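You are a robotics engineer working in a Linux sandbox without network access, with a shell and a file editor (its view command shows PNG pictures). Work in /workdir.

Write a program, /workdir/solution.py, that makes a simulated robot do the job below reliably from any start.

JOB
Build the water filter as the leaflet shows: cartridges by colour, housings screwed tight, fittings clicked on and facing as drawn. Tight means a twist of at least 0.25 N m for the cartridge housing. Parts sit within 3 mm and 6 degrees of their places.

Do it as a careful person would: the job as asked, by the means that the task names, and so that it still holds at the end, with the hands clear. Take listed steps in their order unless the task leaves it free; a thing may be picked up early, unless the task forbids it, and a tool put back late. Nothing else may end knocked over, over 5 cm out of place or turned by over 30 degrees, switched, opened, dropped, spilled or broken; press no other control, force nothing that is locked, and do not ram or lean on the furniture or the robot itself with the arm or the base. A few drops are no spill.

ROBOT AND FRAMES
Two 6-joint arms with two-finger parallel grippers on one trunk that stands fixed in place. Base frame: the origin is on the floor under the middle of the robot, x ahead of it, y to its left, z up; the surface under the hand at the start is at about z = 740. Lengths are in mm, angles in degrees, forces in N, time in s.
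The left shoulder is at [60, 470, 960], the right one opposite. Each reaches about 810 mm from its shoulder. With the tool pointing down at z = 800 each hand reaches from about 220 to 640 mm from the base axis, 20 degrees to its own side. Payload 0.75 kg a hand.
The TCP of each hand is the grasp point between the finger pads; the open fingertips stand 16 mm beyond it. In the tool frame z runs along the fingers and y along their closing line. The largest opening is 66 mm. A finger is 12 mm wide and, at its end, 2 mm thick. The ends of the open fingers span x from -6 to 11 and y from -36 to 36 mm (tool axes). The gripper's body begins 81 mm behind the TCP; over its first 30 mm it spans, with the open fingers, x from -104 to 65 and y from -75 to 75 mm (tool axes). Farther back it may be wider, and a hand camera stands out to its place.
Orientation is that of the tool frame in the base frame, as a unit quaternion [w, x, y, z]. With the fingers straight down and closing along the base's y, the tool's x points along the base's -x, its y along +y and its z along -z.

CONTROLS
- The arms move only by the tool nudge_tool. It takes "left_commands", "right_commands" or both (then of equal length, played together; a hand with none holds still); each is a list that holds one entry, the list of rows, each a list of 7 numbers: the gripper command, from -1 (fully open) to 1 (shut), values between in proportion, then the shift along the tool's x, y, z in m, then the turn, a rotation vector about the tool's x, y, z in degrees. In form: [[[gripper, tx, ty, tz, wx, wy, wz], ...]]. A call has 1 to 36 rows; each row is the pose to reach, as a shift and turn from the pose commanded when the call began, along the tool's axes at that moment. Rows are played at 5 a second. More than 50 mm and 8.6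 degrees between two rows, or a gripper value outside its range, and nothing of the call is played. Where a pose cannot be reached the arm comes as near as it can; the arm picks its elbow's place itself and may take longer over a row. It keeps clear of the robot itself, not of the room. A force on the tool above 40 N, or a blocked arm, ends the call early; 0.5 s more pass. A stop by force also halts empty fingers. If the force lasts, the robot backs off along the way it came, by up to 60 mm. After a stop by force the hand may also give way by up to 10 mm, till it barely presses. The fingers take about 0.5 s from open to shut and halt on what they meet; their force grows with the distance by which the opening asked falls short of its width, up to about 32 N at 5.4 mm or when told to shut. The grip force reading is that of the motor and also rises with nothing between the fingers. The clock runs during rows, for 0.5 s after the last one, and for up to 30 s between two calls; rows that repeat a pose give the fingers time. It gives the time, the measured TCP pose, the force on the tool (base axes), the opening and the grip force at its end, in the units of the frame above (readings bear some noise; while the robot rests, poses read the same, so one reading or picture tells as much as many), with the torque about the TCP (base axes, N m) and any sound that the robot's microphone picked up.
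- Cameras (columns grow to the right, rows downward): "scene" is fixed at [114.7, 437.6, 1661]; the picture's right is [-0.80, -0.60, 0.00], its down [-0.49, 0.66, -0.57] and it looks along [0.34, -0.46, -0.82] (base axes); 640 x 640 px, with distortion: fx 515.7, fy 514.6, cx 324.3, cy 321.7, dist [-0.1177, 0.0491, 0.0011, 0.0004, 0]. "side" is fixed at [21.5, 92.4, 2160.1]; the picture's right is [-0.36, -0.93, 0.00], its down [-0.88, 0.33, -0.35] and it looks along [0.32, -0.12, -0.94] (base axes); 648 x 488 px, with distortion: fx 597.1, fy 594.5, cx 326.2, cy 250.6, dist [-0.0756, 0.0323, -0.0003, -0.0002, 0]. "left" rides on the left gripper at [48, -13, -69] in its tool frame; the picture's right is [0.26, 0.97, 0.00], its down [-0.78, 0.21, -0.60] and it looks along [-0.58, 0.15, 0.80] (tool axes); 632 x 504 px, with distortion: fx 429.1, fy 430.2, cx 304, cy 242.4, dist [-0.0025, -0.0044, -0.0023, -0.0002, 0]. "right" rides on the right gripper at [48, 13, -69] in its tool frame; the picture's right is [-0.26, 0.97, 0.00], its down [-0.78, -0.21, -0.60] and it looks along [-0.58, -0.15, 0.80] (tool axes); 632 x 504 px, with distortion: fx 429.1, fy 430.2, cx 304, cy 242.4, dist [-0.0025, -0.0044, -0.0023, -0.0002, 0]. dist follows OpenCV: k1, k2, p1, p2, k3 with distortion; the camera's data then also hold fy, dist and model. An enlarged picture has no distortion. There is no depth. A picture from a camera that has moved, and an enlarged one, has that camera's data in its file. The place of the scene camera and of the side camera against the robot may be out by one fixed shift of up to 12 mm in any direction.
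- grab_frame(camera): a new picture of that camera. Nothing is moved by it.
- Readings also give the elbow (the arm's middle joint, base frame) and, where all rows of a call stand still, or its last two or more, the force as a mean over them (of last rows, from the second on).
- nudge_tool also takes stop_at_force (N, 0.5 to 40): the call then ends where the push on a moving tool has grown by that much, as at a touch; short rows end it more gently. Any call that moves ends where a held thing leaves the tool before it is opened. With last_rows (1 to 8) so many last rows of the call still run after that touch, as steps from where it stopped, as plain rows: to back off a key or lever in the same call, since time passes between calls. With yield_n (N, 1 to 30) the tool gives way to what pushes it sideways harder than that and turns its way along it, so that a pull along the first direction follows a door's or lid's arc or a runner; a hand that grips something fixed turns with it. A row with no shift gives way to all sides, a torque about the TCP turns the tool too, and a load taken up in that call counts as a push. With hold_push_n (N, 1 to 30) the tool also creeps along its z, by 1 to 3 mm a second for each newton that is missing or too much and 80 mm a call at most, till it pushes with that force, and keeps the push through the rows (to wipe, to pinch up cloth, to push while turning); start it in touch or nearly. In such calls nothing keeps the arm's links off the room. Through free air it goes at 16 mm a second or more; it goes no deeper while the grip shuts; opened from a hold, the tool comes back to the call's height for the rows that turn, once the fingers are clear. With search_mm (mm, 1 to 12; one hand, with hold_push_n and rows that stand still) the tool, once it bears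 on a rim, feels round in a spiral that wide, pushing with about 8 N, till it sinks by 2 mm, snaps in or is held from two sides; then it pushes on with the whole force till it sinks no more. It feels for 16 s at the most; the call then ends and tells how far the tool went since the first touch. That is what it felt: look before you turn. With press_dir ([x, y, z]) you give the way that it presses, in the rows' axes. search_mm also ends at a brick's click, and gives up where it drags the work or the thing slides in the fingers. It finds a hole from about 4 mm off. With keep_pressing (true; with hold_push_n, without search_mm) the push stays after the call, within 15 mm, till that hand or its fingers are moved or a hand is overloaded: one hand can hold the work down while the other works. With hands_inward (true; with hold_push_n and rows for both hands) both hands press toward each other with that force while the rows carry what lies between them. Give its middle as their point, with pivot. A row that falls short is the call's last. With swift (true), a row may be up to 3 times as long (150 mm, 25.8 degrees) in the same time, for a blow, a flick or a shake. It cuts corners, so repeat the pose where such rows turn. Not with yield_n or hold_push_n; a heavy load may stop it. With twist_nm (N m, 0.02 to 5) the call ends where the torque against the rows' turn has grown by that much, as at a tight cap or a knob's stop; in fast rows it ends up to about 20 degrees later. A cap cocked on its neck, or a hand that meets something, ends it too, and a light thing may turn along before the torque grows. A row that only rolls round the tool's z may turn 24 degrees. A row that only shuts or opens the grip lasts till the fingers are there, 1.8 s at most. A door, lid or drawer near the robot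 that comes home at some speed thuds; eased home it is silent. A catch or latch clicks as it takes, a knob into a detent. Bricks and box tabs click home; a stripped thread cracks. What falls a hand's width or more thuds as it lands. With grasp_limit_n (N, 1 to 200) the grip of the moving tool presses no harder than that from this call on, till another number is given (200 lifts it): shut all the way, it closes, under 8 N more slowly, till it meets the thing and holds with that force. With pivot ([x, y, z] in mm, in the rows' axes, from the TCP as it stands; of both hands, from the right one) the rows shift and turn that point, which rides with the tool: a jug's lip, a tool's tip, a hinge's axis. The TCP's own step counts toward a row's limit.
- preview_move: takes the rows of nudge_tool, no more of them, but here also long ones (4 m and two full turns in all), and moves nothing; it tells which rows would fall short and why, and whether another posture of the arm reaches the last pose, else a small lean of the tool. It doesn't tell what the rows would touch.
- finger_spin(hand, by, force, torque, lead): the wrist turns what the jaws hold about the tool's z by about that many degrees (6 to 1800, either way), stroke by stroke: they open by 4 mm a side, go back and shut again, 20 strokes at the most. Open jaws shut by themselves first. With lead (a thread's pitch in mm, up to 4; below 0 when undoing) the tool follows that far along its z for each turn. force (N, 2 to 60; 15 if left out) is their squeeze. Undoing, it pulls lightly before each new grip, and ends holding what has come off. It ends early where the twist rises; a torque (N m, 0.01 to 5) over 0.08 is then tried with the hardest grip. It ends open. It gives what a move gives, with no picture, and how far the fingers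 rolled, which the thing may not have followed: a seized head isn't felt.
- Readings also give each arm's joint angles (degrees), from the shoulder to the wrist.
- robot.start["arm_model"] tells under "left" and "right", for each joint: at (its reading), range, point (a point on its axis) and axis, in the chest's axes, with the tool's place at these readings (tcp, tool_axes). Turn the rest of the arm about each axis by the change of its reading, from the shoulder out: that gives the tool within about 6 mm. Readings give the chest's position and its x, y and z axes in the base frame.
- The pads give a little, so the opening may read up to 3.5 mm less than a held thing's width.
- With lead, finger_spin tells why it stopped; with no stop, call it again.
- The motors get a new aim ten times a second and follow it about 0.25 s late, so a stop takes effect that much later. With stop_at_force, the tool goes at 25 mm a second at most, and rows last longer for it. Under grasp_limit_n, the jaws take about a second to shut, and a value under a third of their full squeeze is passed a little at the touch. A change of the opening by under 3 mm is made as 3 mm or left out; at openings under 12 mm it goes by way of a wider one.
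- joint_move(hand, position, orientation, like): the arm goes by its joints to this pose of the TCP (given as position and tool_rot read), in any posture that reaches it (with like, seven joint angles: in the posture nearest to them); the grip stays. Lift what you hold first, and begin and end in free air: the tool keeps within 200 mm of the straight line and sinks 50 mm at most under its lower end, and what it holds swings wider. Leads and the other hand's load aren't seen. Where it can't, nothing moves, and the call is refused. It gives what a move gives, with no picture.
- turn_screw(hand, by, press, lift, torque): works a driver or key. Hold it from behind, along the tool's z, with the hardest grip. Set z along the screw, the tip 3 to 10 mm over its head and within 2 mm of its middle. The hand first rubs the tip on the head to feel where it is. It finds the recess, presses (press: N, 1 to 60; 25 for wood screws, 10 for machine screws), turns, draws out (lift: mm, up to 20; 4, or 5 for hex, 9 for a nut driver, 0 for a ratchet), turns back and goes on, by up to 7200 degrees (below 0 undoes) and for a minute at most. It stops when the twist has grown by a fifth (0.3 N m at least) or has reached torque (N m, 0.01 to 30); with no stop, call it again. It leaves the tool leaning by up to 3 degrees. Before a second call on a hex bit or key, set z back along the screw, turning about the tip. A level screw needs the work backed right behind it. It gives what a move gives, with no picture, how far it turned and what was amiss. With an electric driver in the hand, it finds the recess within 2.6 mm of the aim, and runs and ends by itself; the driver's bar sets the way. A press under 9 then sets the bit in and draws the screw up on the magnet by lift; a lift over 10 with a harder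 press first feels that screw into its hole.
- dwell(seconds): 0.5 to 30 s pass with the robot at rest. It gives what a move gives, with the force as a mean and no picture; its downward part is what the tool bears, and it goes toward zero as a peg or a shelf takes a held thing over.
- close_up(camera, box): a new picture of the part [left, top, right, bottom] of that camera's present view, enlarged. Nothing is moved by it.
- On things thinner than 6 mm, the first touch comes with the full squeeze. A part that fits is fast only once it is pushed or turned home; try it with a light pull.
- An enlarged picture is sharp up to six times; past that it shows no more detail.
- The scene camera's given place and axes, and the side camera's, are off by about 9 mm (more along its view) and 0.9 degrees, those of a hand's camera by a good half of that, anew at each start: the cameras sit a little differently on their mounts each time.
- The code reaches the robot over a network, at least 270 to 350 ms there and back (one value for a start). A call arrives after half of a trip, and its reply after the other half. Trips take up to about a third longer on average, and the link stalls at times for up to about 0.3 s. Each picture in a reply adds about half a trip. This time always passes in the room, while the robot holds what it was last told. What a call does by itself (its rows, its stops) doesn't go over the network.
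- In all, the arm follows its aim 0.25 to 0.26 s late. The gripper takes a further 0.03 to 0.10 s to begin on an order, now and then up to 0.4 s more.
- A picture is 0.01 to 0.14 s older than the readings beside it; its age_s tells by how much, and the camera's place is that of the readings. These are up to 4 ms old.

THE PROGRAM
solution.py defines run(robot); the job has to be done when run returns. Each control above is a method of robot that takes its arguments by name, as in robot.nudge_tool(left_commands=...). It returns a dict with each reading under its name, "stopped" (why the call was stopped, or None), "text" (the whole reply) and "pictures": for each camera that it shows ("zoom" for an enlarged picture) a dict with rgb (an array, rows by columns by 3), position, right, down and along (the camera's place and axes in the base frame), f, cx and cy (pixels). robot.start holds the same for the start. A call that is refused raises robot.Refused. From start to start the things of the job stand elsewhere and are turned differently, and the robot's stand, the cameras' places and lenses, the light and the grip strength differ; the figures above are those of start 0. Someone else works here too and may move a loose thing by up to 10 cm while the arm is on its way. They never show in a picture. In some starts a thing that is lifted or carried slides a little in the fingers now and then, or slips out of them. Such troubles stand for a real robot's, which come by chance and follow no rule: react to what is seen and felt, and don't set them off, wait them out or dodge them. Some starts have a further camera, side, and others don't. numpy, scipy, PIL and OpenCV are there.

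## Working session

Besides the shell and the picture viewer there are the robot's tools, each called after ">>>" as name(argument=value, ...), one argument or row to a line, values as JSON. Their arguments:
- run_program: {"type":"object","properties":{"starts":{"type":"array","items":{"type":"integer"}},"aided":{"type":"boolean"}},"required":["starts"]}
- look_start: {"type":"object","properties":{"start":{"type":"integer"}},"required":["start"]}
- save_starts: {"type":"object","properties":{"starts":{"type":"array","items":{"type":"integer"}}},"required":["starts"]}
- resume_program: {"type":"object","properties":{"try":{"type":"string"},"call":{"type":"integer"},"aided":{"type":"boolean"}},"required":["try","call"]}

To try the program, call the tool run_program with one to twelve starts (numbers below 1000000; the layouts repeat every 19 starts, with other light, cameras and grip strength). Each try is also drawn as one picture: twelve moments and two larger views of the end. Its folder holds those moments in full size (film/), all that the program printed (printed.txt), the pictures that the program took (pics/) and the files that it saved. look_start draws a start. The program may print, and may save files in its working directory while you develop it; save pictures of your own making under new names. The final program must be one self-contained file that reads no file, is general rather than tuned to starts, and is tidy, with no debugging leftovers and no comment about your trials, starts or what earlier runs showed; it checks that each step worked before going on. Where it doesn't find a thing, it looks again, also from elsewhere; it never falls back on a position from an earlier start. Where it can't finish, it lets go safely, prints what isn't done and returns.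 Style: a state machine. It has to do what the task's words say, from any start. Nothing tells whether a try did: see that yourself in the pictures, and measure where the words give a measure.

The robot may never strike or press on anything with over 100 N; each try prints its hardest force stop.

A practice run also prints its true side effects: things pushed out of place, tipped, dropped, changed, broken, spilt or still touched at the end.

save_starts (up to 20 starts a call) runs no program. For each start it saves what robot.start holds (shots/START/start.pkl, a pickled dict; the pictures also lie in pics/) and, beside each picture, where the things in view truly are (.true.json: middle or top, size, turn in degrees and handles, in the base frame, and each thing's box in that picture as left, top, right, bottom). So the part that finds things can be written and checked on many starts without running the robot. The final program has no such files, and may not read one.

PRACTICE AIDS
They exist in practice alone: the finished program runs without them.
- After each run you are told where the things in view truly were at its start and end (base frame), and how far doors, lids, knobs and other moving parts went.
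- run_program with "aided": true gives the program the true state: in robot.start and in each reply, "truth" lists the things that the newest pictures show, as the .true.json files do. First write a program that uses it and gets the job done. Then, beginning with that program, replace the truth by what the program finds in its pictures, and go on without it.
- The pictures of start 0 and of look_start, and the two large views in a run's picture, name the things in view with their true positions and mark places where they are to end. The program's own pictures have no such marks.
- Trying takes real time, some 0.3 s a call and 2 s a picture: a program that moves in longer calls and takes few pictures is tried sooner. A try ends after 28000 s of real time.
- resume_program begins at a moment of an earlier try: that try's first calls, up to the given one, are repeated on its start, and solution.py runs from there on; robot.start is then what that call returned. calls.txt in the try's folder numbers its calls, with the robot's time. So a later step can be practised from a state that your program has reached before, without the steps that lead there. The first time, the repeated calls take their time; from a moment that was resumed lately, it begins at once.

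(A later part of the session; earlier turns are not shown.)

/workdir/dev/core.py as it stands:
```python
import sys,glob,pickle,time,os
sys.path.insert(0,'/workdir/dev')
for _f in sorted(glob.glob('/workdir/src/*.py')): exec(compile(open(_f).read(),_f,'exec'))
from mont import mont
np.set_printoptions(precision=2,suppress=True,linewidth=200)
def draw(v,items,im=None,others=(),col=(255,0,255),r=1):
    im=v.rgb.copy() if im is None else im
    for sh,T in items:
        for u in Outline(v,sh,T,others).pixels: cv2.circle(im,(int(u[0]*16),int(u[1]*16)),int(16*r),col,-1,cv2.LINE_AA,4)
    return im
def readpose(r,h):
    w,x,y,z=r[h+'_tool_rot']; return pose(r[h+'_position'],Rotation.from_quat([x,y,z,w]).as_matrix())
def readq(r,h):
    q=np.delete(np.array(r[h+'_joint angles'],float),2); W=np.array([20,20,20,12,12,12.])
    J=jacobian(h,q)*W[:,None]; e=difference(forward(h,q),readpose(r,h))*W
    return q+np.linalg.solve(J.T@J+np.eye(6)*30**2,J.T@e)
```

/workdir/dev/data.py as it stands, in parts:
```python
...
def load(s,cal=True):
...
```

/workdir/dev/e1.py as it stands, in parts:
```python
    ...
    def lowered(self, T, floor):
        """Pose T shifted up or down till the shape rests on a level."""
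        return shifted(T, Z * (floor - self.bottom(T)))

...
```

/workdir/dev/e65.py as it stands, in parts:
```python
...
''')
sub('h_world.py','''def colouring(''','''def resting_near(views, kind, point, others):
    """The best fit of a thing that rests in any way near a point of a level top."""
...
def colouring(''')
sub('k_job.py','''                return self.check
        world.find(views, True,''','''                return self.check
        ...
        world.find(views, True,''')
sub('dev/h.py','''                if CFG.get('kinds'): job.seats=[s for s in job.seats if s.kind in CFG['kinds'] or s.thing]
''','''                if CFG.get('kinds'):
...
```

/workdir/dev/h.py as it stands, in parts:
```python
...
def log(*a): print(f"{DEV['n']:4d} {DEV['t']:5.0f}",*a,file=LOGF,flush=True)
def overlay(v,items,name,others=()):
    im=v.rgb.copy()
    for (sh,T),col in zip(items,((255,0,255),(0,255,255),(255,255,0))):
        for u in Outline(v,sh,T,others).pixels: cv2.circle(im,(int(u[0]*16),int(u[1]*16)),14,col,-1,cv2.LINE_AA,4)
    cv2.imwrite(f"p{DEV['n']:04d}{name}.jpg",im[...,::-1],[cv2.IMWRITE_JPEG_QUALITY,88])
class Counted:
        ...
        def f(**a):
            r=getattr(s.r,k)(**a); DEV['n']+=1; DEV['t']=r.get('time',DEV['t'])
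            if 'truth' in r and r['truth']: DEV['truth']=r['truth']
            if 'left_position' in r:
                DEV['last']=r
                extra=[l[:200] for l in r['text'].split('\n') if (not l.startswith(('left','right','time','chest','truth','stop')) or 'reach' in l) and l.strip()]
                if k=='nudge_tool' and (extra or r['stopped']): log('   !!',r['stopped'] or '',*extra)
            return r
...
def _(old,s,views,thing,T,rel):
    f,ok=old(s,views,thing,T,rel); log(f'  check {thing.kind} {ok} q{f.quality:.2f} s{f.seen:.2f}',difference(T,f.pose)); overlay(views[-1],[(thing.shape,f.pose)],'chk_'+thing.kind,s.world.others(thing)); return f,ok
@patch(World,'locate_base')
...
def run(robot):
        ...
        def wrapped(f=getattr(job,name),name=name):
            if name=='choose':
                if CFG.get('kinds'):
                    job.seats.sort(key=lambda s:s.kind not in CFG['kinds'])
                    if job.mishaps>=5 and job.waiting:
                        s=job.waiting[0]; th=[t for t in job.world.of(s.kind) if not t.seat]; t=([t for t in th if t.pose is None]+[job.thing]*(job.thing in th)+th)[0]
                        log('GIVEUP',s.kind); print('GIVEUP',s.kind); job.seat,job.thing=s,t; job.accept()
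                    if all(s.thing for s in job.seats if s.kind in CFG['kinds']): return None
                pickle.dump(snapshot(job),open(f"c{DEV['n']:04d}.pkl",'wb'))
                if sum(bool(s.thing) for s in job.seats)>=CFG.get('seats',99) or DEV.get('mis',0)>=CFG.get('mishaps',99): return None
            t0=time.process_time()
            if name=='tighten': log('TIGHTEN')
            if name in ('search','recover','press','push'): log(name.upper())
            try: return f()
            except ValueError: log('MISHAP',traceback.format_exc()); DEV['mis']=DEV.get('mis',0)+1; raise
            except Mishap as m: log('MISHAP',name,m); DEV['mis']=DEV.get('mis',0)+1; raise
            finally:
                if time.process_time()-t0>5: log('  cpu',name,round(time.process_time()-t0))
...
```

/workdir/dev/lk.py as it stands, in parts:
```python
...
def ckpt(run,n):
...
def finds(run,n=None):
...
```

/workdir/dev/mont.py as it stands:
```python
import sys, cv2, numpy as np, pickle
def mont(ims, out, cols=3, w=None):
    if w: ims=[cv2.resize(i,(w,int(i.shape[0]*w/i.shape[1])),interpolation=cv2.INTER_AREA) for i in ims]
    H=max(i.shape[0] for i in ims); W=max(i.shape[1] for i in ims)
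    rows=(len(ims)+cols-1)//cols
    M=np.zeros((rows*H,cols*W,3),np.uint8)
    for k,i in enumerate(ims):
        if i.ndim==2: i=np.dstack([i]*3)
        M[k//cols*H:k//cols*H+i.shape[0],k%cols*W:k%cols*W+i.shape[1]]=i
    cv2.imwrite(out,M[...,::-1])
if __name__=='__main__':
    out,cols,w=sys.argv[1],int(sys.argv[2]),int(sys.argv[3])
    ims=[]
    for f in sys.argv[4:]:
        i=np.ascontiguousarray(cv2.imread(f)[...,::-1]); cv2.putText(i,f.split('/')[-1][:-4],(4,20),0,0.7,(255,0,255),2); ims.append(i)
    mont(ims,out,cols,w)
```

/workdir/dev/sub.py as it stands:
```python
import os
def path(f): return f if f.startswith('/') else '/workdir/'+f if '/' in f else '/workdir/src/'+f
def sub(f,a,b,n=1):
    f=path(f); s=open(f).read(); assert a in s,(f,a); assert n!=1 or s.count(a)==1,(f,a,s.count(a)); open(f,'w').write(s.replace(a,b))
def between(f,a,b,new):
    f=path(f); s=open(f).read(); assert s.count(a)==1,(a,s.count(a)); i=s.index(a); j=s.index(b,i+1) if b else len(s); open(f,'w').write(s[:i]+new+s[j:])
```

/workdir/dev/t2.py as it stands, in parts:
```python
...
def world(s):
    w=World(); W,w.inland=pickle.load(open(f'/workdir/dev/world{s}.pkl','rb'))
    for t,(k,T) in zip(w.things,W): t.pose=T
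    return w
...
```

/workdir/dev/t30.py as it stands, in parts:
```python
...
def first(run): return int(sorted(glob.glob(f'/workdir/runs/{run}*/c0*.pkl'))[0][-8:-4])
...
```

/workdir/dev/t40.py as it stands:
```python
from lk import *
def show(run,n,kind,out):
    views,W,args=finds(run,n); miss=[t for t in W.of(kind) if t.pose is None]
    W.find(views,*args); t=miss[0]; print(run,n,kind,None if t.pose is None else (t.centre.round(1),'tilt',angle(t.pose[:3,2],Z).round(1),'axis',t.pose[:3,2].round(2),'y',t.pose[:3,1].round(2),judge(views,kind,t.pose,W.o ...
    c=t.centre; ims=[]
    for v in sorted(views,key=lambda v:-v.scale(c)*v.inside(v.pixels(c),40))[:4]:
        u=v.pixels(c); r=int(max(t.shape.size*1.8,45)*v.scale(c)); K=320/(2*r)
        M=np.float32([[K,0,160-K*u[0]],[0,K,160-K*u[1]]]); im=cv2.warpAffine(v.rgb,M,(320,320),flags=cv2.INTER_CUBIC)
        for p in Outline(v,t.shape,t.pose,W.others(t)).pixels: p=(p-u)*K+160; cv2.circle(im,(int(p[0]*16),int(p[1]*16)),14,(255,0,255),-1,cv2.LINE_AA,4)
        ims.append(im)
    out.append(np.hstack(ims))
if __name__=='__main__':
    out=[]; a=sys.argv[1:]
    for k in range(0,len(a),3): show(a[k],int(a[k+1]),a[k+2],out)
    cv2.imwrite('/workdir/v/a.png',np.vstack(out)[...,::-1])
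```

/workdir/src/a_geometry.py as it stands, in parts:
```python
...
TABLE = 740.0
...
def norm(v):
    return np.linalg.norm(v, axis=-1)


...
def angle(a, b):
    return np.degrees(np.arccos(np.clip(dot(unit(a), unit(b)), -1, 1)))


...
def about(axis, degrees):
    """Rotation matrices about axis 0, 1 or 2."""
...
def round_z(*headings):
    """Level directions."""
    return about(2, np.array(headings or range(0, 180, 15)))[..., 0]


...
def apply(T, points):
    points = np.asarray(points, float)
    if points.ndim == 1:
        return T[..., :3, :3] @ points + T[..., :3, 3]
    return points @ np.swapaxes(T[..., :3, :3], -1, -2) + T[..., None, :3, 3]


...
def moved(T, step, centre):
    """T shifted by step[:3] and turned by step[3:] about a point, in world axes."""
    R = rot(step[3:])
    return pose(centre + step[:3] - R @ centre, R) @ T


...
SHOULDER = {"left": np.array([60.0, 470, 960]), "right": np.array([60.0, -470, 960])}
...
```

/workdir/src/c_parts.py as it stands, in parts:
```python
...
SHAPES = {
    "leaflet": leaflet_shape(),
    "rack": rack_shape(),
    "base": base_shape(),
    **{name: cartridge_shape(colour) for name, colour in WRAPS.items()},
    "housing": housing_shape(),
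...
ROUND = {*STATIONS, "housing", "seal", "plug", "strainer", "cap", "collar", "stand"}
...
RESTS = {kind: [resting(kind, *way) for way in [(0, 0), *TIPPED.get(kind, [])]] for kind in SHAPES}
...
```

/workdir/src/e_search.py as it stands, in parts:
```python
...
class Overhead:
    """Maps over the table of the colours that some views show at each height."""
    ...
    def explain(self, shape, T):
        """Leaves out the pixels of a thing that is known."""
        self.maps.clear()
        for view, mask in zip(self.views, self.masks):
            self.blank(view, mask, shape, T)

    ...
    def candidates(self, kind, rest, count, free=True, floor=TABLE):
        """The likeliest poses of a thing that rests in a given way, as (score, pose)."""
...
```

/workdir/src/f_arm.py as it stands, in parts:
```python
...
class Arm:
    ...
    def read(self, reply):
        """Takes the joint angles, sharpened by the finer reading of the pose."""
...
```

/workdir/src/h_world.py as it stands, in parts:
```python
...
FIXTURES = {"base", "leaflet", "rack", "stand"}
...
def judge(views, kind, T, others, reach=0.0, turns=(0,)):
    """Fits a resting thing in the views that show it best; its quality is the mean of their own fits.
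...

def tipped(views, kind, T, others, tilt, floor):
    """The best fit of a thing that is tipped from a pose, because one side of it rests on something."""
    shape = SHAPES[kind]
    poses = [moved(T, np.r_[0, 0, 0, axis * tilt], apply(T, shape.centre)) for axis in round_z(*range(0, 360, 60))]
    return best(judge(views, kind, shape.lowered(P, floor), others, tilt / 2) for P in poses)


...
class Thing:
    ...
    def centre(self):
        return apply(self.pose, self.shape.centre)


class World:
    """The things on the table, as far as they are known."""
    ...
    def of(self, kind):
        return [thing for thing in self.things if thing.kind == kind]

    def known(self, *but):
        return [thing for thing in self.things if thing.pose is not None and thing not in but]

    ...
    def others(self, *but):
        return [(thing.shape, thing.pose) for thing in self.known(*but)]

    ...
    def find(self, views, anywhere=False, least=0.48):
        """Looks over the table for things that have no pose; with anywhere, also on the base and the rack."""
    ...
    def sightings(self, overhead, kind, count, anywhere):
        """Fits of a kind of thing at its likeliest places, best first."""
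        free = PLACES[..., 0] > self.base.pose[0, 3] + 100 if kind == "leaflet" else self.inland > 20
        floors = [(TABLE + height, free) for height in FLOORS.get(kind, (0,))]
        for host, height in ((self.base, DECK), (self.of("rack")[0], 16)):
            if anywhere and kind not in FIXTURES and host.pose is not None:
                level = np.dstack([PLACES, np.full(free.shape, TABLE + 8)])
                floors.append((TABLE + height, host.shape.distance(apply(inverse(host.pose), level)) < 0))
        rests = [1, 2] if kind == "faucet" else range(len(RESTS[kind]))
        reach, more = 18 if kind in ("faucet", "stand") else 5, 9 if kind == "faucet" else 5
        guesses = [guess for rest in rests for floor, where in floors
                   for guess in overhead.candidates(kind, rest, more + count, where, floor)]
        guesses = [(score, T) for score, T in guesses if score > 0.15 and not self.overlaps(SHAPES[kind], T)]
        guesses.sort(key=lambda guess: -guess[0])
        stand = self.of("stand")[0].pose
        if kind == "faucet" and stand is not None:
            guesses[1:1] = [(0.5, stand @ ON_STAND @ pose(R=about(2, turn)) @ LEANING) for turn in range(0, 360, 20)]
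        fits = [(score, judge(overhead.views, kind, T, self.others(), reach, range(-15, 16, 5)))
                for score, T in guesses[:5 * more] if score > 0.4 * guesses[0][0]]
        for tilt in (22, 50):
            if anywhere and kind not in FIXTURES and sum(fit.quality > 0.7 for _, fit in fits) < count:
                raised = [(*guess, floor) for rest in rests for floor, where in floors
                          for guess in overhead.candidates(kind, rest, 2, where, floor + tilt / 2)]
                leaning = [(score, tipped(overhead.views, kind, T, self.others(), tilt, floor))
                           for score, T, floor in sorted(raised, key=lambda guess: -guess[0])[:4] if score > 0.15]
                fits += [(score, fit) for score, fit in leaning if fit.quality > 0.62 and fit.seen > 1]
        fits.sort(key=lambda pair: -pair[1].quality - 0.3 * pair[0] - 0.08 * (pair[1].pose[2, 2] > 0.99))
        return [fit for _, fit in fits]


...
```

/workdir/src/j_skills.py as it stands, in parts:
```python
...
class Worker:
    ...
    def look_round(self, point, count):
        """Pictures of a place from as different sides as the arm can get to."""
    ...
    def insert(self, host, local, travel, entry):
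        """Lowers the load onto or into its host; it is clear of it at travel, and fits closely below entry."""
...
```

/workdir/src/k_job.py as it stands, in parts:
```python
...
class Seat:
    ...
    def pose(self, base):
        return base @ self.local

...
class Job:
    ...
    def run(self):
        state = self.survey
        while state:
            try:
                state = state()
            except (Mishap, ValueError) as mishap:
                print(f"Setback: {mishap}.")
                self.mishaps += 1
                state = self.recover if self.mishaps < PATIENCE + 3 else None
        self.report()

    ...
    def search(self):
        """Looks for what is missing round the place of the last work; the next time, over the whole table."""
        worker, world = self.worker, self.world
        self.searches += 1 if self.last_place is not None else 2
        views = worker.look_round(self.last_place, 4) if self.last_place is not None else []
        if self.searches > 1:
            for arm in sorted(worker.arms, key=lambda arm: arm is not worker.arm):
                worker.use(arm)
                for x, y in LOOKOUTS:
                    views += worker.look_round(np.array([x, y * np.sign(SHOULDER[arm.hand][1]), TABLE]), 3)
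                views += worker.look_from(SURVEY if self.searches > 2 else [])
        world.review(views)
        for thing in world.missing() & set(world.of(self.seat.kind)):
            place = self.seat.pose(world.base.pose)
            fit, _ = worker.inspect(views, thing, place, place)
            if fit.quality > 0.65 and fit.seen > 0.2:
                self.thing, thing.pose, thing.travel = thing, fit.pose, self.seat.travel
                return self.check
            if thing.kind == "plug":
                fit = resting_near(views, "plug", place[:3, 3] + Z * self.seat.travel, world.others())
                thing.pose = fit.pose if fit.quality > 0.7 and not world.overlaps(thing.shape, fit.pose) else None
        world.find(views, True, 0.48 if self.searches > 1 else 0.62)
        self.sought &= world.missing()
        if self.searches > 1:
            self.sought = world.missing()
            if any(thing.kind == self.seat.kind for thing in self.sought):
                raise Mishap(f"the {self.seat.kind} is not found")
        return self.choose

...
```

```bash
cd /workdir/dev && cat > t45.py <<'E'
from lk import *
views,W,args=finds('052_start77',886); oth=W.others()
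v0,W0,a0=finds('052_start77',781); W0.find(v0,*a0); T=W0.of('gauge')[0].pose; sh=SHAPES['gauge']
for vs in (v0,views):
  for roll in range(0,360,30):
    P=sh.lowered(T@pose(R=about(2,roll)),TABLE); f=judge(vs,'gauge',P,oth,15,range(-15,16,5)); print(roll,round(f.quality,2),round(f.seen,2),apply(f.pose,sh.centre).round(),f.pose[:3,1].round(2),f.pose[:3,2].round(2))
ov=Overhead(views)
for t in W.known():
    if t.kind not in('base','rack'): ov.explain(t.shape,t.pose)
for rest in range(len(RESTS['gauge'])):
  for fl in (0,11,25): print(rest,fl,[(round(s,2),apply(P,sh.centre).round().tolist()) for s,P in ov.candidates('gauge',rest,3,W.inland>20,TABLE+fl)])
E
time python3 t45.py
```

```text
0 0.44 3.52 [462. 327. 757.] [-0.04  0.22  0.98] [-0.03  0.98 -0.22]
30 0.54 3.65 [462. 328. 763.] [0.47 0.19 0.86] [ 0.03  0.97 -0.23]
60 0.6 3.62 [460. 328. 764.] [0.76 0.16 0.63] [-0.02  0.98 -0.21]
90 0.65 3.72 [460. 328. 763.] [ 1.    0.04 -0.01] [-0.04  0.97 -0.24]
120 0.48 3.69 [462. 329. 765.] [ 0.96 -0.07 -0.27] [ 0.02  0.99 -0.17]
150 0.48 3.64 [459. 328. 764.] [ 0.57 -0.14 -0.81] [-0.06  0.97 -0.21]
180 0.35 3.4 [462. 327. 754.] [ 0.14 -0.11 -0.98] [-0.1   0.99 -0.13]
210 0.45 3.74 [460. 328. 763.] [-0.36 -0.24 -0.9 ] [-0.04  0.97 -0.24]
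240 0.52 3.52 [459. 328. 763.] [-0.79 -0.19 -0.59] [-0.06  0.97 -0.23]
270 0.82 3.6 [459. 328. 763.] [-1.   -0.06 -0.  ] [-0.06  0.97 -0.23]
300 0.83 3.25 [460. 328. 763.] [-1.   -0.06  0.  ] [-0.06  0.97 -0.23]
330 0.58 3.67 [459. 328. 764.] [-0.63  0.1   0.77] [-0.08  0.98 -0.19]
0 0.39 3.53 [468. 331. 755.] [-0.19  0.2   0.96] [ 0.11  0.98 -0.18]
30 0.53 3.73 [463. 328. 762.] [0.56 0.15 0.81] [ 0.09  0.96 -0.25]
60 0.58 3.89 [462. 328. 762.] [0.98 0.01 0.17] [ 0.03  0.98 -0.21]
90 0.65 4.0 [460. 328. 763.] [1.   0.03 0.  ] [-0.03  0.97 -0.22]
120 0.39 3.99 [464. 328. 762.] [ 0.88 -0.19 -0.43] [ 0.1   0.97 -0.21]
150 0.43 3.97 [459. 328. 762.] [ 0.65 -0.12 -0.75] [-0.07  0.97 -0.21]
180 0.29 3.63 [468. 331. 754.] [ 0.23 -0.19 -0.95] [ 0.1   0.98 -0.17]
210 0.43 3.9 [460. 328. 763.] [-0.48 -0.21 -0.85] [-0.02  0.97 -0.22]
240 0.53 3.5 [461. 328. 762.] [-0.83 -0.13 -0.54] [ 0.    0.97 -0.23]
270 0.77 3.85 [460. 328. 762.] [-1.   -0.05 -0.01] [-0.05  0.98 -0.22]
300 0.78 3.88 [460. 328. 762.] [-1.   -0.05 -0.01] [-0.05  0.97 -0.22]
330 0.51 3.94 [459. 328. 763.] [-0.66  0.1   0.75] [-0.08  0.98 -0.2 ]
0 0 [(np.float32(0.28), [528.0, -96.0, 772.0]), (np.float32(0.26), [532.0, -168.0, 772.0]), (np.float32(0.24), [500.0, -156.0, 772.0])]
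0 11 [(np.float32(0.29), [880.0, -368.0, 783.0]), (np.float32(0.29), [884.0, -368.0, 783.0]), (np.float32(0.25), [528.0, -100.0, 783.0])]
0 25 [(np.float32(0.29), [864.0, -372.0, 797.0]), (np.float32(0.28), [868.0, -372.0, 797.0]), (np.float32(0.28), [460.0, 308.0, 797.0])]
1 0 [(np.float32(0.49), [464.0, 328.0, 751.0]), (np.float32(0.27), [464.0, 288.0, 751.0]), (np.float32(0.25), [468.0, 352.0, 751.0])]
1 11 [(np.float32(0.56), [464.0, 328.0, 762.0]), (np.float32(0.31), [480.0, 312.0, 762.0]), (np.float32(0.31), [456.0, 292.0, 762.0])]
1 25 [(np.float32(0.4), [468.0, 328.0, 776.0]), (np.float32(0.28), [460.0, 288.0, 776.0]), (np.float32(0.28), [480.0, 308.0, 776.0])]
2 0 [(np.float32(0.32), [460.0, 328.0, 751.0]), (np.float32(0.26), [532.0, -156.0, 751.0]), (np.float32(0.25), [476.0, 316.0, 751.0])]
2 11 [(np.float32(0.36), [456.0, 328.0, 762.0]), (np.float32(0.29), [432.0, -128.0, 762.0]), (np.float32(0.28), [476.0, 292.0, 762.0])]
2 25 [(np.float32(0.33), [460.0, 328.0, 776.0]), (np.float32(0.3), [432.0, -136.0, 776.0]), (np.float32(0.28), [448.0, 320.0, 776.0])]
real	0m19.972s
user	0m20.042s
sys	0m0.120s
```

```bash
cd /workdir/dev && python3 - <<'E'
from sub import sub
sub('h_world.py','''        for tilt in (22, 50):
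            if anywhere and kind not in FIXTURES and sum(fit.quality > 0.7 for _, fit in fits) < count:
                raised = [(*guess, floor) for rest in rests for floor, where in floors
                          for guess in overhead.candidates(kind, rest, 2, where, floor + tilt / 2)]
                leaning = [(score, tipped(overhead.views, kind, T, self.others(), tilt, floor))
                           for score, T, floor in sorted(raised, key=lambda guess: -guess[0])[:4] if score > 0.15]
                fits += [(score, fit) for score, fit in leaning if fit.quality > 0.62 and fit.seen > 1]
''','''        if anywhere and kind not in FIXTURES and sum(fit.quality > 0.7 for _, fit in fits) < count:
            rise = SHAPES[kind].size / 3
            raised = [(*guess, floor) for rest in rests for floor, where in floors
                      for guess in overhead.candidates(kind, rest, 1 + count, where, floor + rise)]
            leaning = [(score, tipped(overhead.views, kind, T, self.others(), 22, floor, () if kind in ROUND else (-80, 80)))
                       for score, T, floor in sorted(raised, key=lambda guess: -guess[0])[:3 + count] if score > 0.15]
            fits += [(score, fit) for score, fit in leaning if fit.quality > 0.62 and fit.seen > 1]
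''')
sub('h_world.py','''def tipped(views, kind, T, others, tilt, floor):
    """The best fit of a thing that is tipped from a pose, because one side of it rests on something."""
    shape = SHAPES[kind]
    poses = [moved(T, np.r_[0, 0, 0, axis * tilt], apply(T, shape.centre)) for axis in round_z(*range(0, 360, 60))]
''','''def tipped(views, kind, T, others, tilt, floor, rolls=()):
    """The best fit of a thing that is tipped or rolled from a pose, because one side of it rests on something."""
    shape = SHAPES[kind]
    poses = [moved(T, np.r_[0, 0, 0, axis * tilt], apply(T, shape.centre)) for axis in round_z(*range(0, 360, 60))]
    poses += [T @ pose(R=about(2, roll)) for roll in rolls]
''')
E
python3 - <<'E'
import sys; sys.path.insert(0,'/workdir/dev')
from core import *
print({k:round(float(s.size),1) for k,s in SHAPES.items()})
E
sed -i 's/t=miss\[0\]; print/t=([m for m in miss if m.pose is not None]+miss)[-1 if all(m.pose is not None for m in miss) else 0]; print/; s/^    c=t.centre; ims/    if t.pose is None: return\n    c=t.centre; ims/' t40.py
time python3 t40.py 052_start77 781 gauge 052_start77 886 gauge 052_start75 162 housing 052_start75 280 housing 052_start75 717 housing
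```

```text
{'leaflet': 267.1, 'rack': 126.8, 'base': 190.8, 'sediment': 45.5, 'carbon': 45.5, 'resin': 45.5, 'housing': 62.3, 'gauge': 34.9, 'elbow': 32.1, 'faucet': 77.7, 'seal': 28.0, 'plug': 15.0, 'strainer': 14.3, 'cap': 19.1, 'collar': 18.2, 'stand': 37.1}
052_start77 781 gauge (array([459.6, 327.7, 763.5]), 'tilt', np.float64(103.3), 'axis', array([-0.05,  0.97, -0.23]), 'y', array([-1.  , -0.06, -0.01]), np.float64(0.8269935997504891))
052_start77 886 gauge (array([459.8, 328. , 762.3]), 'tilt', np.float64(102.5), 'axis', array([-0.05,  0.98, -0.22]), 'y', array([-1.  , -0.05, -0.01]), np.float64(0.7250047545723505))
052_start75 162 housing (array([ 663.4, -233.8,  766.6]), 'tilt', np.float64(89.8), 'axis', array([-0.13,  0.99,  0.  ]), 'y', array([-0.99, -0.13,  0.  ]), np.float64(0.6577914172545996))
052_start75 280 housing None
052_start75 717 housing None
real	1m14.754s
user	1m14.098s
sys	0m0.162s
```

View /workdir/v/a.png

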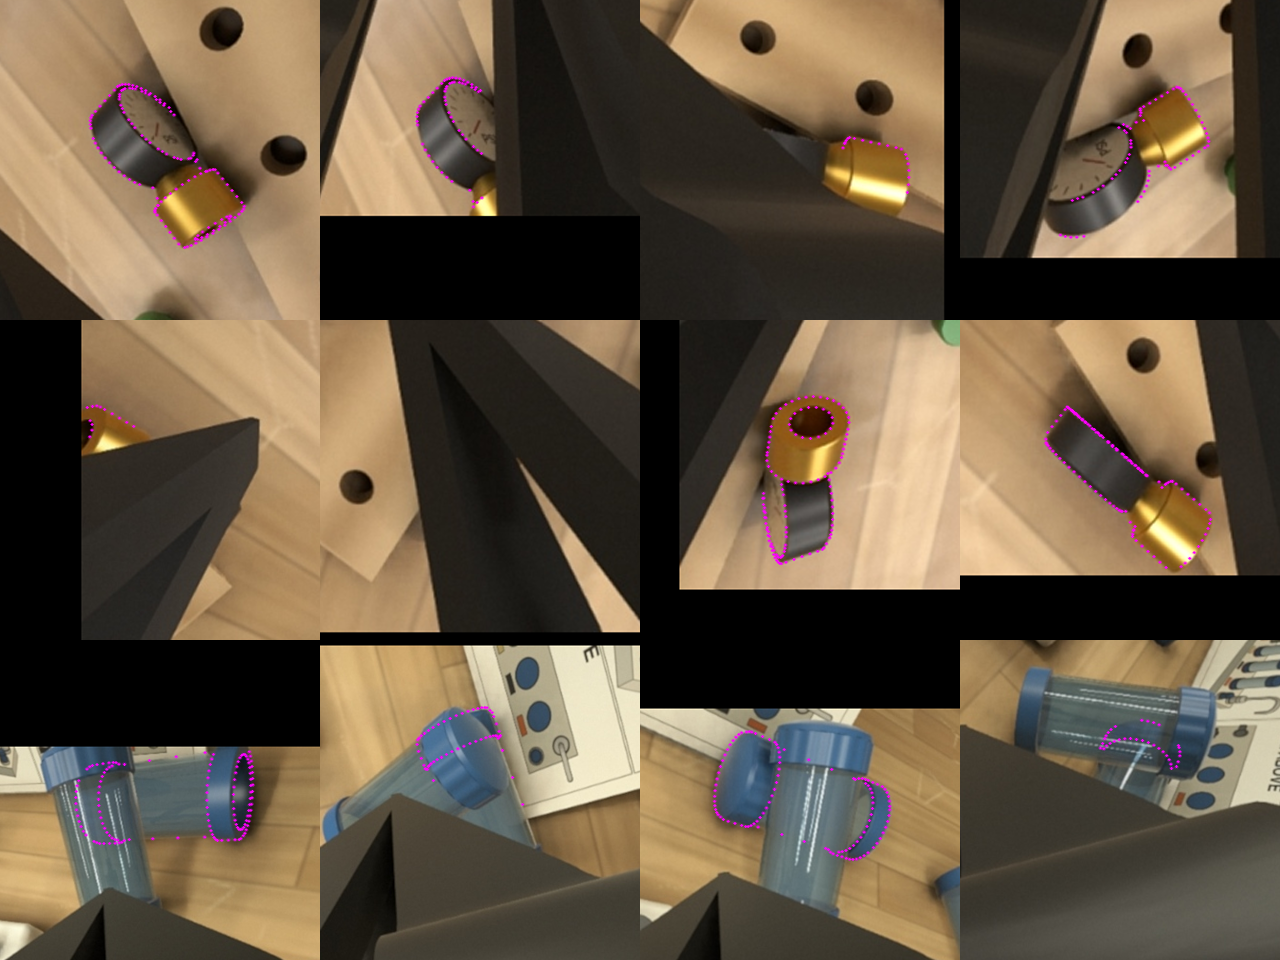

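```bash
cd /workdir/dev && cat > t45.py <<'E'
from lk import *
for n in (280,717):
  views,W,args=finds('052_start75',n); oth=W.others(); sh=SHAPES['housing']
  ov=Overhead(views)
  for t in W.known():
    if t.kind not in('base','rack'): ov.explain(t.shape,t.pose)
  g=[(s,P) for rest in range(len(RESTS['housing'])) for s,P in ov.candidates('housing',rest,2,W.inland>20,TABLE+sh.size/3)]
  for s,P in sorted(g,key=lambda a:-a[0])[:4]:
    print(n,round(s,2),apply(P,sh.centre).round(),P[:3,2].round(1),[(t,round(f.quality,2),apply(f.pose,sh.centre).round().tolist(),round(angle(f.pose[:3,2],Z))) for t in (22,35,48) for f in [tipped(views,'housing',P,oth,t,TABLE)]])
E
time python3 t45.py; cat ../src/e_search.py | sed -n 1,179p
```

```text
280 0.37 [ 604. -208.  788.] [0.5 0.9 0. ] [(22, np.float64(0.28), [613.0, -217.0, 783.0], 70), (35, np.float64(0.33), [608.0, -211.0, 792.0], 62), (48, np.float64(0.36), [612.0, -218.0, 795.0], 50)]
280 0.35 [ 572. -240.  788.] [-0.9 -0.3  0. ] [(22, np.float64(0.27), [583.0, -233.0, 782.0], 112), (35, np.float64(0.31), [589.0, -233.0, 791.0], 120), (48, np.float64(0.34), [601.0, -229.0, 798.0], 141)]
280 0.28 [ 600. -236.  816.] [ 0.  0. -1.] [(22, np.float64(0.32), [608.0, -228.0, 801.0], 154), (35, np.float64(0.37), [612.0, -230.0, 799.0], 145), (48, np.float64(0.44), [615.0, -229.0, 793.0], 132)]
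280 0.24 [612.  44. 816.] [0. 0. 1.] [(22, np.float64(0.25), [612.0, 45.0, 802.0], 24), (35, np.float64(0.23), [613.0, 34.0, 804.0], 36), (48, np.float64(0.24), [611.0, 20.0, 796.0], 50)]
717 0.51 [ 652. -240.  788.] [ 0.8 -0.6  0. ] [(22, np.float64(0.31), [656.0, -248.0, 784.0], 112), (35, np.float64(0.3), [659.0, -250.0, 793.0], 124), (48, np.float64(0.3), [657.0, -245.0, 778.0], 105)]
717 0.5 [ 616. -224.  788.] [-0.9 -0.4  0. ] [(22, np.float64(0.36), [629.0, -213.0, 781.0], 113), (35, np.float64(0.64), [631.0, -216.0, 791.0], 129), (48, np.float64(0.65), [631.0, -216.0, 791.0], 129)]
717 0.41 [ 604. -220.  816.] [ 0.  0. -1.] [(22, np.float64(0.24), [610.0, -219.0, 804.0], 161), (35, np.float64(0.37), [625.0, -213.0, 800.0], 143), (48, np.float64(0.41), [629.0, -212.0, 795.0], 133)]
717 0.27 [ 640. -228.  816.] [0. 0. 1.] [(22, np.float64(0.28), [633.0, -217.0, 797.0], 23), (35, np.float64(0.4), [632.0, -213.0, 799.0], 43), (48, np.float64(0.78), [635.0, -213.0, 795.0], 53)]


class Evidence:
    """Maps of a shrunk view of where it has edges of each direction."""

    def __init__(self, view, zoom):
        self.view, self.zoom = view, zoom
        image = cv2.resize(view.rgb.astype(np.float32), None, fx=self.zoom, fy=self.zoom, interpolation=cv2.INTER_AREA)
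        image = cv2.GaussianBlur(image, (0, 0), 0.6)
        self.height, self.width = image.shape[:2]
        gx, gy = (cv2.Sobel(image, cv2.CV_32F, *order) / 4 for order in ((1, 0), (0, 1)))
        xx, xy, yy = dot(gx, gx), dot(gx, gy), dot(gy, gy)
        strength = np.minimum(np.sqrt(xx + yy) * 160 / (image.mean(2) + 40) / 30, 1)
        direction = np.arctan2(2 * xy, xx - yy)
        disc = cv2.getStructuringElement(cv2.MORPH_ELLIPSE, (5, 5))
        maps = [strength * np.maximum(np.cos(direction - k * np.pi / 6), 0) ** 3 for k in range(12)]
        self.edges = np.stack([cv2.dilate(np.uint8(m * 255), disc) for m in maps])

    def scores(self, shape, T, shifts, others=()):
        """How well the shape fits at pose T after each of the level shifts."""
        outline = Outline(self.view, shape, T, others)
        if len(outline) < 12:
            return np.zeros(len(shifts))
        pick = np.unique(np.linspace(0, len(outline) - 1, 90).astype(int))
        pixels, normals = outline.pixels[pick], outline.normals[pick]
        rates = np.stack([self.view.pixels(outline.points[pick] + e) - pixels for e in (X, Y)])
        at = ((pixels + np.tensordot(shifts, rates, 1) + 0.5) * self.zoom).astype(int)
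        column, row = np.clip(at[..., 0], 0, self.width - 1), np.clip(at[..., 1], 0, self.height - 1)
        direction = np.round(heading(normals) / 15).astype(int) % 12
        return self.edges[direction, row, column].mean(1) / 255 * np.sqrt(len(outline) / outline.whole)


evidence = lru_cache(24)(Evidence)


def grid(reach, spacing):
    steps = np.arange(-round(reach / spacing), round(reach / spacing) + 1) * spacing
    return np.stack(np.meshgrid(steps, steps), -1).reshape(-1, 2).astype(float)


def turned(T, degrees, point=(0, 0, 0)):
    """Pose T turned about the vertical through a point of its body."""
    return moved(T, np.r_[0, 0, 0, 0, 0, degrees], apply(T, point))


def search(views, shape, T, reach, turns=(0,), others=(), count=3):
    """The likeliest poses of a shape, shifted level and turned from T, best first."""
    scales = [view.scale(apply(T, shape.centre)) for view in views]
    maps = [evidence(view, 0.7 ** max(0, round(np.log(1.1 / scale) / np.log(0.7)))) for view, scale in zip(views, scales)]
    shifts = grid(reach, 2.5)
    poses = [turned(T, degrees, shape.centre) for degrees in turns]
    scores = np.array([sum(m.scores(shape, P, shifts, others) for m in maps) for P in poses])
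    found = []
    for _ in range(count):
        turn, shift = np.unravel_index(scores.argmax(), scores.shape)
        found.append((scores[turn, shift], shifted(poses[turn], np.r_[shifts[shift], 0])))
        scores[:, norm(shifts - shifts[shift]) < 8] = -1
    return found


CELL = 4.0
CORNER = np.array([160.0, -840.0])
PLACES = np.moveaxis(np.indices((190, 420)), 0, -1) * CELL + CORNER


def cells(points, split=1):
    """Indices into maps over the table, whose cells may be split."""
    return tuple(np.clip(((points[..., i] - CORNER[i]) * (split / CELL) + 0.5).astype(int), 0, PLACES.shape[i] * split - 1)
                 for i in (0, 1))


class Overhead:
    """Maps over the table of the colours that some views show at each height."""

    def __init__(self, views):
        self.views, self.tints, self.masks, self.weights, self.shown, self.maps = views, [], [], [], {}, {}
        for view in views:
            small = cv2.resize(view.rgb, None, fx=0.5, fy=0.5, interpolation=cv2.INTER_AREA)
            self.tints.append(view.tints(small))
            self.masks.append(np.full(small.shape[:2], 255, np.uint8))
            for shape, T in view.screens:
                self.blank(view, self.masks[-1], shape, T)
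            rays = np.dstack([PLACES, np.full(PLACES.shape[:2], TABLE + 20)]) - view.eye
            ahead = dot(unit(rays), view.pose[:3, 2]) > 0.2
            self.weights.append(np.float32(ahead * np.minimum(-rays[..., 2] / norm(rays) / 0.8, 1) ** 3 / 255))

    @staticmethod
    def blank(view, mask, shape, T):
        for solid in shape.solids:
            points = apply(T, solid.points)
            points = points[(points - view.eye) @ view.pose[:3, 2] > 5]
            if len(points):
                outline = cv2.convexHull(np.clip(view.pixels(points) / 2, -9999, 9999).astype(np.int32))
                cv2.fillConvexPoly(mask, outline, 0)
                cv2.polylines(mask, [outline], True, 0, 3)

    @staticmethod
    def sign_of(tints, colour):
        """How far tints speak for a colour; for chrome, all that is not wood does a little."""
        match = likeness(tints, colour)
        return (match + 1 - likeness(tints, COLOURS.index("wood"))) / 2 if COLOURS[colour] == "chrome" else match

    def explain(self, shape, T):
        """Leaves out the pixels of a thing that is known."""
        self.maps.clear()
        for view, mask in zip(self.views, self.masks):
            self.blank(view, mask, shape, T)

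    def level(self, colour, height):
        """The share of the views that show the colour at each place of a level."""
        if colour not in self.shown:
            self.shown[colour] = [np.uint8(self.sign_of(tints, colour) * 255) for tints in self.tints]
        if (colour, height) not in self.maps:
            votes, count = 0.0, 0.25
            for view, shown, mask, weight in zip(self.views, self.shown[colour], self.masks, self.weights):
                (fx, fy), (cx, cy) = view.focal / 2, view.middle / 2 - 0.25
                axes = np.c_[Y * CELL, X * CELL, np.r_[CORNER, height] - view.eye]
                warp = np.array([[fx, 0, cx], [0, fy, cy], [0, 0, 1]]) @ view.pose[:3, :3].T @ axes
                shown, mask = (cv2.warpPerspective(image, warp, weight.shape[::-1], flags=cv2.WARP_INVERSE_MAP | 1)
                               for image in (shown & mask, mask))
                votes, count = votes + shown * weight, count + mask * weight
            self.maps[colour, height] = votes / count
        return self.maps[colour, height]

    def table(self, on_it):
        """How far each place lies within the table top that bears a given point."""
        wood = np.uint8(self.level(COLOURS.index("wood"), TABLE) > 0.72)
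        wood = cv2.morphologyEx(wood, cv2.MORPH_OPEN, np.ones((5, 5)))
        _, labels = cv2.connectedComponents(wood)
        near = labels[(norm(PLACES - on_it[:2]) < 420) & (labels > 0)]
        top = np.isin(labels, near).astype(np.uint8)
        cv2.fillConvexPoly(top, cv2.convexHull(cv2.findNonZero(top)), 1)
        return cv2.distanceTransform(np.pad(top, 1), cv2.DIST_L2, 5)[1:-1, 1:-1] * CELL

    def candidates(self, kind, rest, count, free=True, floor=TABLE):
        """The likeliest poses of a thing that rests in a given way, as (score, pose)."""
        points, colours, weights = probes(kind, rest)
        plain = kind in ROUND and abs(RESTS[kind][rest][2, 2]) > 0.99
        yaws = np.arange(0, 360, 360 if plain else np.clip(350 // SHAPES[kind].size, 3, 15))
        size, pad = PLACES.shape[:2], int(norm(points[:, :2]).max() / CELL) + 2
        keys = list(zip(colours, (np.round((points[:, 2] + floor - TABLE) / 8) * 8 + TABLE)))
        levels = {key: np.pad(self.level(*key), pad) for key in set(keys)}
        scores = np.zeros((len(yaws), *size), np.float32)
        for score, yaw in zip(scores, yaws):
            offsets = np.round(points @ about(2, yaw).T / CELL).astype(int) + pad
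            for (i, j, _), key, weight in zip(offsets, keys, weights):
                score += levels[key][i:i + size[0], j:j + size[1]] * weight
        scores *= free
        found, reach = [], int(min(0.6 * SHAPES[kind].size, 40) / CELL) + 1
        for _ in range(count):
            turn, i, j = np.unravel_index(scores.argmax(), scores.shape)
            found.append((scores[turn, i, j],
                          pose(np.r_[PLACES[i, j], floor], about(2, yaws[turn])) @ RESTS[kind][rest]))
            scores[abs(wrap(yaws - yaws[turn])) < 70, max(i - reach, 0):i + reach, max(j - reach, 0):j + reach] = 0
        return found


@lru_cache(None)
def probes(kind, rest):
    """Points on a resting thing that should show their colour, and beside it that should not."""
    shape, T = SHAPES[kind], RESTS[kind][rest]
    chance = np.random.default_rng(0)
    marks = shape.marks[shape.marks[:, 3] > COLOURS.index("wood")]
    marks = marks[~shape.hides(marks[:, :3], apply(inverse(T), Z * 1e4), -3.5)]
    shares = {colour: np.sqrt((marks[:, 3] == colour).sum()) for colour in set(marks[:, 3])}
    rows = []
    for colour, share in shares.items():
        share /= sum(shares.values())
        points = apply(T, chance.permutation(marks[marks[:, 3] == colour, :3])[:int(3 + 30 * share)])
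        rows += [(*point, colour, share / len(points)) for point in points]
    rows = np.array(rows)
    beside = np.repeat(rows, 24, 0)
    beside[:, :3] += about(2, chance.uniform(0, 360, len(beside)))[..., 0] * chance.uniform(8, 30, (len(beside), 1))
    column = np.stack([np.c_[beside[:, :2], np.full(len(beside), z)] for z in np.linspace(0, rows[:, 2].max(), 12)])
    gap = shape.distance(apply(inverse(T), column)).min(0)
    beside = chance.permutation(beside[(gap > 5) & (gap < 14)])[:24]
    beside[:, 4] = -0.8 / max(len(beside), 1)
    rows = np.vstack([rows, beside])
    return rows[:, :3], rows[:, 3].astype(int), rows[:, 4].astype(np.float32)
real	0m27.107s
user	0m26.401s
sys	0m0.144s
```

```bash
cd /workdir/dev && python3 - <<'E'
from sub import sub
sub('h_world.py','''        if anywhere and kind not in FIXTURES and sum(fit.quality > 0.7 for _, fit in fits) < count:
            rise = SHAPES[kind].size / 3
            raised = [(*guess, floor) for rest in rests for floor, where in floors
                      for guess in overhead.candidates(kind, rest, 1 + count, where, floor + rise)]
            leaning = [(score, tipped(overhead.views, kind, T, self.others(), 22, floor, () if kind in ROUND else (-80, 80)))
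                       for score, T, floor in sorted(raised, key=lambda guess: -guess[0])[:3 + count] if score > 0.15]
            fits += [(score, fit) for score, fit in leaning if fit.quality > 0.62 and fit.seen > 1]
''','''        for tilt, rolls in ((22, () if kind in ROUND else (-80, 80)), (48, ())):
            if anywhere and kind not in FIXTURES and sum(fit.quality > 0.7 for _, fit in fits) < count:
                raised = [(*guess, floor) for rest in rests for floor, where in floors
                          for guess in overhead.candidates(kind, rest, 1 + count, where, floor + SHAPES[kind].size / 3)]
                leaning = [(score, tipped(overhead.views, kind, T, self.others(), tilt, floor, rolls))
                           for score, T, floor in sorted(raised, key=lambda guess: -guess[0])[:3 + count] if score > 0.15]
                fits += [(score, fit) for score, fit in leaning if fit.quality > 0.62 and fit.seen > 1]
''')
sub('k_job.py','''        self.searches += 1 if self.last_place is not None else 2
        views = worker.look_round(self.last_place, 4) if self.last_place is not None else []
''','''        views = worker.look_round(self.last_place, 4) if self.last_place is not None else []
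        self.searches += 1 if views else 2
''')
sub('k_job.py','''except (Mishap, ValueError) as mishap''','''except (Mishap, ValueError, LookupError) as mishap''')
sub('dev/h.py','''overlay(views[-1],[(thing.shape,f.pose)],'chk_'+thing.kind,s.world.others(thing)); return f,ok''','''[overlay(v,[(thing.shape,f.pose)],'chk_'+thing.kind,s.world.others(thing)) for v in views[-1:]]; return f,ok''')
sub('dev/h.py','''except ValueError: log''','''except (ValueError,LookupError): log''')
E
cat > t45.py <<'E'
from lk import *
for f in sorted(glob.glob('/workdir/runs/052_start78/c*.pkl')):
    n=int(f[-8:-4]); arms,W,_=ckpt('052_start78',n); t=W.of('cap')[0]
    print(n,None if t.pose is None else t.centre.round(),end='; ')
E
python3 t45.py; cat t42.py; grep -n "cap" /workdir/runs/052_start78/printed.txt | head -5; ls /workdir/runs/052_start78 | grep -v "^[pc][0-9]" | tr '\n' ' '
```

```text
71 [661. -62. 752.]; 90 [661. -62. 752.]; 98 [661. -62. 752.]; 227 [661. -62. 752.]; 238 None; 246 [662.  -4. 752.]; 265 [662.  -4. 752.]; 327 [662.  -3. 752.]; 454 [662.  -3. 752.]; 476 [662.  -3. 752.]; 484 [662.  -3. 752.]; 553 [662.  -4. 752.]; 587 [662.  -4. 752.]; 596 [662.  -4. 752.]; 666 [662.  -4. 752.]; 762 [662.  -4. 752.]; 865 [662.  -4. 752.]; 884 [662.  -4. 752.]; 893 [662.  -4. 752.]; 910 [662.  -4. 752.]; 960 [662.  -4. 752.]; 977 [662.  -4. 752.]; 1000 [662.  -4. 752.]; 1009 [662.  -4. 752.]; 1030 [662.  -4. 752.]; 1084 [662.  -4. 752.]; 1114 [662.  -4. 752.]; 1137 [662.  -4. 752.]; 1155 [662.  -4. 752.]; 1164 [662.  -4. 752.]; 1178 [662.  -4. 752.]; 1243 [662.  -5. 751.]; 1285 [662.  -5. 751.]; 1319 [662.  -5. 751.]; 1343 [662.  -5. 751.]; 1349 None; 1358 [662.  -4. 752.]; 1364 None; 1428 [662.  -4. 752.]; 1434 None; 1529 [662.  -3. 752.]; 1534 None; 1632 [662.  -3. 751.]; from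 dry import *
def at(run,c):
    arms,W,seats=ckpt(run,c)
    w=Worker.__new__(Worker); w.rig=NS(clicked=False,arms=arms); w.world=W; w.arms=list(arms.values()); w.arm=w.arms[0]; w.load=None
    old=Worker; g=Job.__init__.__globals__; g['Worker']=lambda r:w
    job=Job(None); g['Worker']=old; job.seats=seats; return job
def chain_for(job,th,n=5):
    W=job.world; seat=[s for s in job.waiting if s.kind==th.kind][0]; goal=seat.goal(W.base.pose); out=[]
    for k in range(n):
        t=plan(job.worker.arms,W,th,goal,Terrain(W,th))
        if not t: return out+['NONE']
        cost=Places([t.poses],t.places.travel).costs(t.arm,t.hold[None],np.array([t.opening]),Terrain(W,th,t.places.host))[0,:,0]
        T=t.poses[cost.argmin()]; l0=angle((t.source@t.hold)[:3,2],-Z); l1=angle((T@t.hold)[:3,2],-Z)
        out.append(f"{t.arm.hand[0]} z{apply(t.hold,TIP*.7)[2]:.0f} lean {l0:.0f}/{l1:.0f} -> {T[:2,3].round()} tilt {angle(T[:3,2],Z):.0f} c{t.cost:.1f}")
        th.pose,th.travel=T,t.places.travel
        if t.places is goal: return out
    return out+['LOOP']
if __name__=='__main__':
  for run,c,kind,near in (('051_start63',531,'plug',(699,243)),('051_start64',706,'plug',(402,215)),('051_start65',493,'strainer',(348,33)),('051_start67',362,'housing',(812,-429)),('051_start69',251,'gauge',(808,-590))):
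    job=at(run,c); W=job.world; th=min((t for t in W.of(kind) if t.pose is not None),key=lambda t:norm(t.centre[:2]-near)); t0=time.time()
    print(run,kind,th.centre.round(),th.pose[:3,2].round(2),'pick',pick_cost(job.worker.arms,th,Terrain(W,th)).min().round(1),'alone',pick_cost(job.worker.arms,th,Terrain(W,*W.things)).min().round(1),W.of('leaflet')[0].pose[:3,3].round())
    print('   ',chain_for(job,th),round(time.time()-t0))
2:Setback: the cap is not where it was.
14:Setback: there is no way to move the cap.
15:Setback: there is no way to move the cap.
16:Setback: there is no way to move the cap.
17:Setback: there is no way to move the cap.
calls.txt film film.png find0069.pkl find0098.pkl find0246.pkl find0327.pkl find0484.pkl find0547.pkl find0596.pkl find0660.pkl find0757.pkl find0860.pkl find0893.pkl find1009.pkl find1164.pkl find1243.pkl find1358.pkl find1428.pkl find1529.pkl find1632.pkl fr.pkl log.txt looks.pkl pics printed.txt solution.py 
```

```bash
cd /workdir/dev && cat dry.py && cat > t46.py <<'E'
from lk import *
for d in sorted(glob.glob('/workdir/runs/0[45]*_start*')):
    run=os.path.basename(d)
    if run<'043' or not os.path.exists(d+'/log.txt'): continue
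    L=open(d+'/log.txt').read().split('\n'); cs=sorted(int(f[-8:-4]) for f in glob.glob(d+'/c[0-9]*.pkl'))
    if not any('found [' in l for l in L): continue
    kinds=[t.kind for t in World().things]; first={}; picked=set(); prev=None
    ev=[(int(l.split()[0]),l) for l in L if ('TRANSFER' in l or 'jaws 0 ->' in l) and l.split()[0].isdigit()]
    for c in cs:
        D=pickle.load(open(f'{d}/c{c:04d}.pkl','rb')); cur={}
        for i,(P,tr,k) in enumerate(D['things']):
            if P is None or k is not None: continue
            p=apply(P,SHAPES[kinds[i]].centre)
            if i in first and i not in picked and norm(p-first[i][0])>14:
                took=any('jaws 0' in l for n,l in ev if first[i][1]<=n<c)
                tr_=[l.split('TRANSFER')[1][:34] for n,l in ev if first[i][1]<=n<c and 'TRANSFER' in l]
                if not took: print(run,c,kinds[i],first[i][0].round(),(p-first[i][0]).round(),'d',norm(p-first[i][0]).round(),'r',[int(min(norm(x[:2]-s[:2]) for s in SHOULDER.values())) for x in (first[i][0],p)],tr_[-1:])
                picked.add(i)
            first[i]=(p,c)
E
python3 t46.py 2>&1 | cut -c1-170
```

```text
"""dry.py [-v] RUN.. : plans the whole job offline from a survey checkpoint"""
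from lk import *
from types import SimpleNamespace as NS
def job_from(run,edit=None):
    c=sorted(int(f[-8:-4]) for f in glob.glob(f'/workdir/runs/{run}*/c0*.pkl'))[0]
    arms,W,seats=ckpt(run,c)
    if edit: edit(W); seats=leaflet(W.base.pose)
    w=Worker.__new__(Worker); w.rig=NS(clicked=False,arms=arms); w.world=W; w.arms=list(arms.values()); w.arm=w.arms[0]; w.load=None
    old=Worker; globals_=Job.__init__.__globals__; globals_['Worker']=lambda r:w
    job=Job(None); globals_['Worker']=old; job.seats=seats; return job
def dry(job,verbose=False):
    W,w=job.world,job.worker; out=[]; n=0
    if W.missing(): return 'MISSING '+str([t.kind for t in W.missing()])
    while job.waiting:
        try: st=job.choose()
        except Mishap as m: return f'DEAD {m} '+' '.join(out)+str([t.centre.round() for t in W.of(job.seat.kind) if not t.seat and t.pose is not None])
        if st.__name__!='pick': return f'END {st.__name__} '+' '.join(out)
        t,th=job.transfer,job.thing; n+=1
        cost=Places([t.poses],t.places.travel).costs(t.arm,t.hold[None],np.array([t.opening]),Terrain(W,th,t.places.host))[0,:,0]
        T=t.poses[cost.argmin()]; seat=t.places is job.goal; l0=angle((t.source@t.hold)[:3,2],-Z); l1=angle((T@t.hold)[:3,2],-Z)
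        if verbose: print(f"{th.kind:9s}{t.arm.hand:6s}",th.centre.round(),f'tilt {angle(th.pose[:3,2],Z):.0f} at {apply(t.hold,TIP*.7)[2]:.0f} lean {l0:.0f} w {t.width} ->','SEAT' if seat else 'STAND' if t.places.host else 'table',T[:3,3].round(),f'tilt {angle(T[:3,2],Z):.0f} lean {l1:.0f} cost {t.cost:.1f}')
        if not seat or t.cost>4.5: out.append(f"{th.kind[:4]}{'' if seat else '>'}{t.cost:.0f}")
        th.pose,th.travel=T,t.places.travel
        if seat:
            th.pose=job.seat.pose(W.base.pose)
            if th.kind=='housing':
                try: a,s=w.best_stroke(th); out+=[f'stroke{len(s)}']*(len(s)<13)
                except Mishap as m: return f'DEAD {m}'
            if th.kind=='seal': th.pose=th.pose
            job.accept()
    return f'ok {n} '+' '.join(out)
if __name__=='__main__':
    v='-v' in sys.argv
    for run in [a for a in sys.argv[1:] if a!='-v']:
        t0=time.time(); print(run,int(run.split('start')[1])%19,dry(job_from(run),v),f'({time.time()-t0:.0f}s)',flush=True)
046_start45 701 strainer [394. -14. 750.] [-21. -47.  -0.] d 51.0 r [565, 516] [' strainer left from [394. -14. 750']
049_start49 165 plug [608.  72. 749.] [  0. -49.  -0.] d 49.0 r [677, 707] [' plug left from [608.  72. 749.] t']
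049_start50 209 strainer [ 625. -108.  751.] [44. 49. -5.] d 66.0 r [671, 735] [' strainer right from [ 625. -108. ']
050_start68 836 collar [ 489. -406.  744.] [-55. -47.  -0.] d 72.0 r [433, 374] [' collar right from [ 489. -406.  7']
051_start69 251 housing [ 728. -568.  765.] [-16. 146.   1.] d 147.0 r [675, 653] []
051_start69 251 housing [ 692. -461.  766.] [ 42. -72.  -0.] d 83.0 r [631, 676] []
052_start73 178 resin [394.  62. 781.] [ 1. 23.  1.] d 23.0 r [527, 510] [' resin right from [394.  62. 781.]']
052_start74 301 collar [432.  51. 744.] [15.  1.  0.] d 15.0 r [560, 570] []
052_start77 313 housing [ 602. -376.  767.] [-57. -57.  -1.] d 81.0 r [549, 485] [' housing right from [ 602. -376.  ']
052_start78 246 cap [661. -62. 752.] [ 2. 57. -0.] d 58.0 r [726, 761] [' cap right from [661. -62. 752.] t']
052_start79 220 plug [445. 192. 749.] [-103. -114.   -0.] d 154.0 r [475, 483] []
052_start80 99 housing [ 655. -439.  768.] [15.  4.  1.] d 16.0 r [595, 610] []
```

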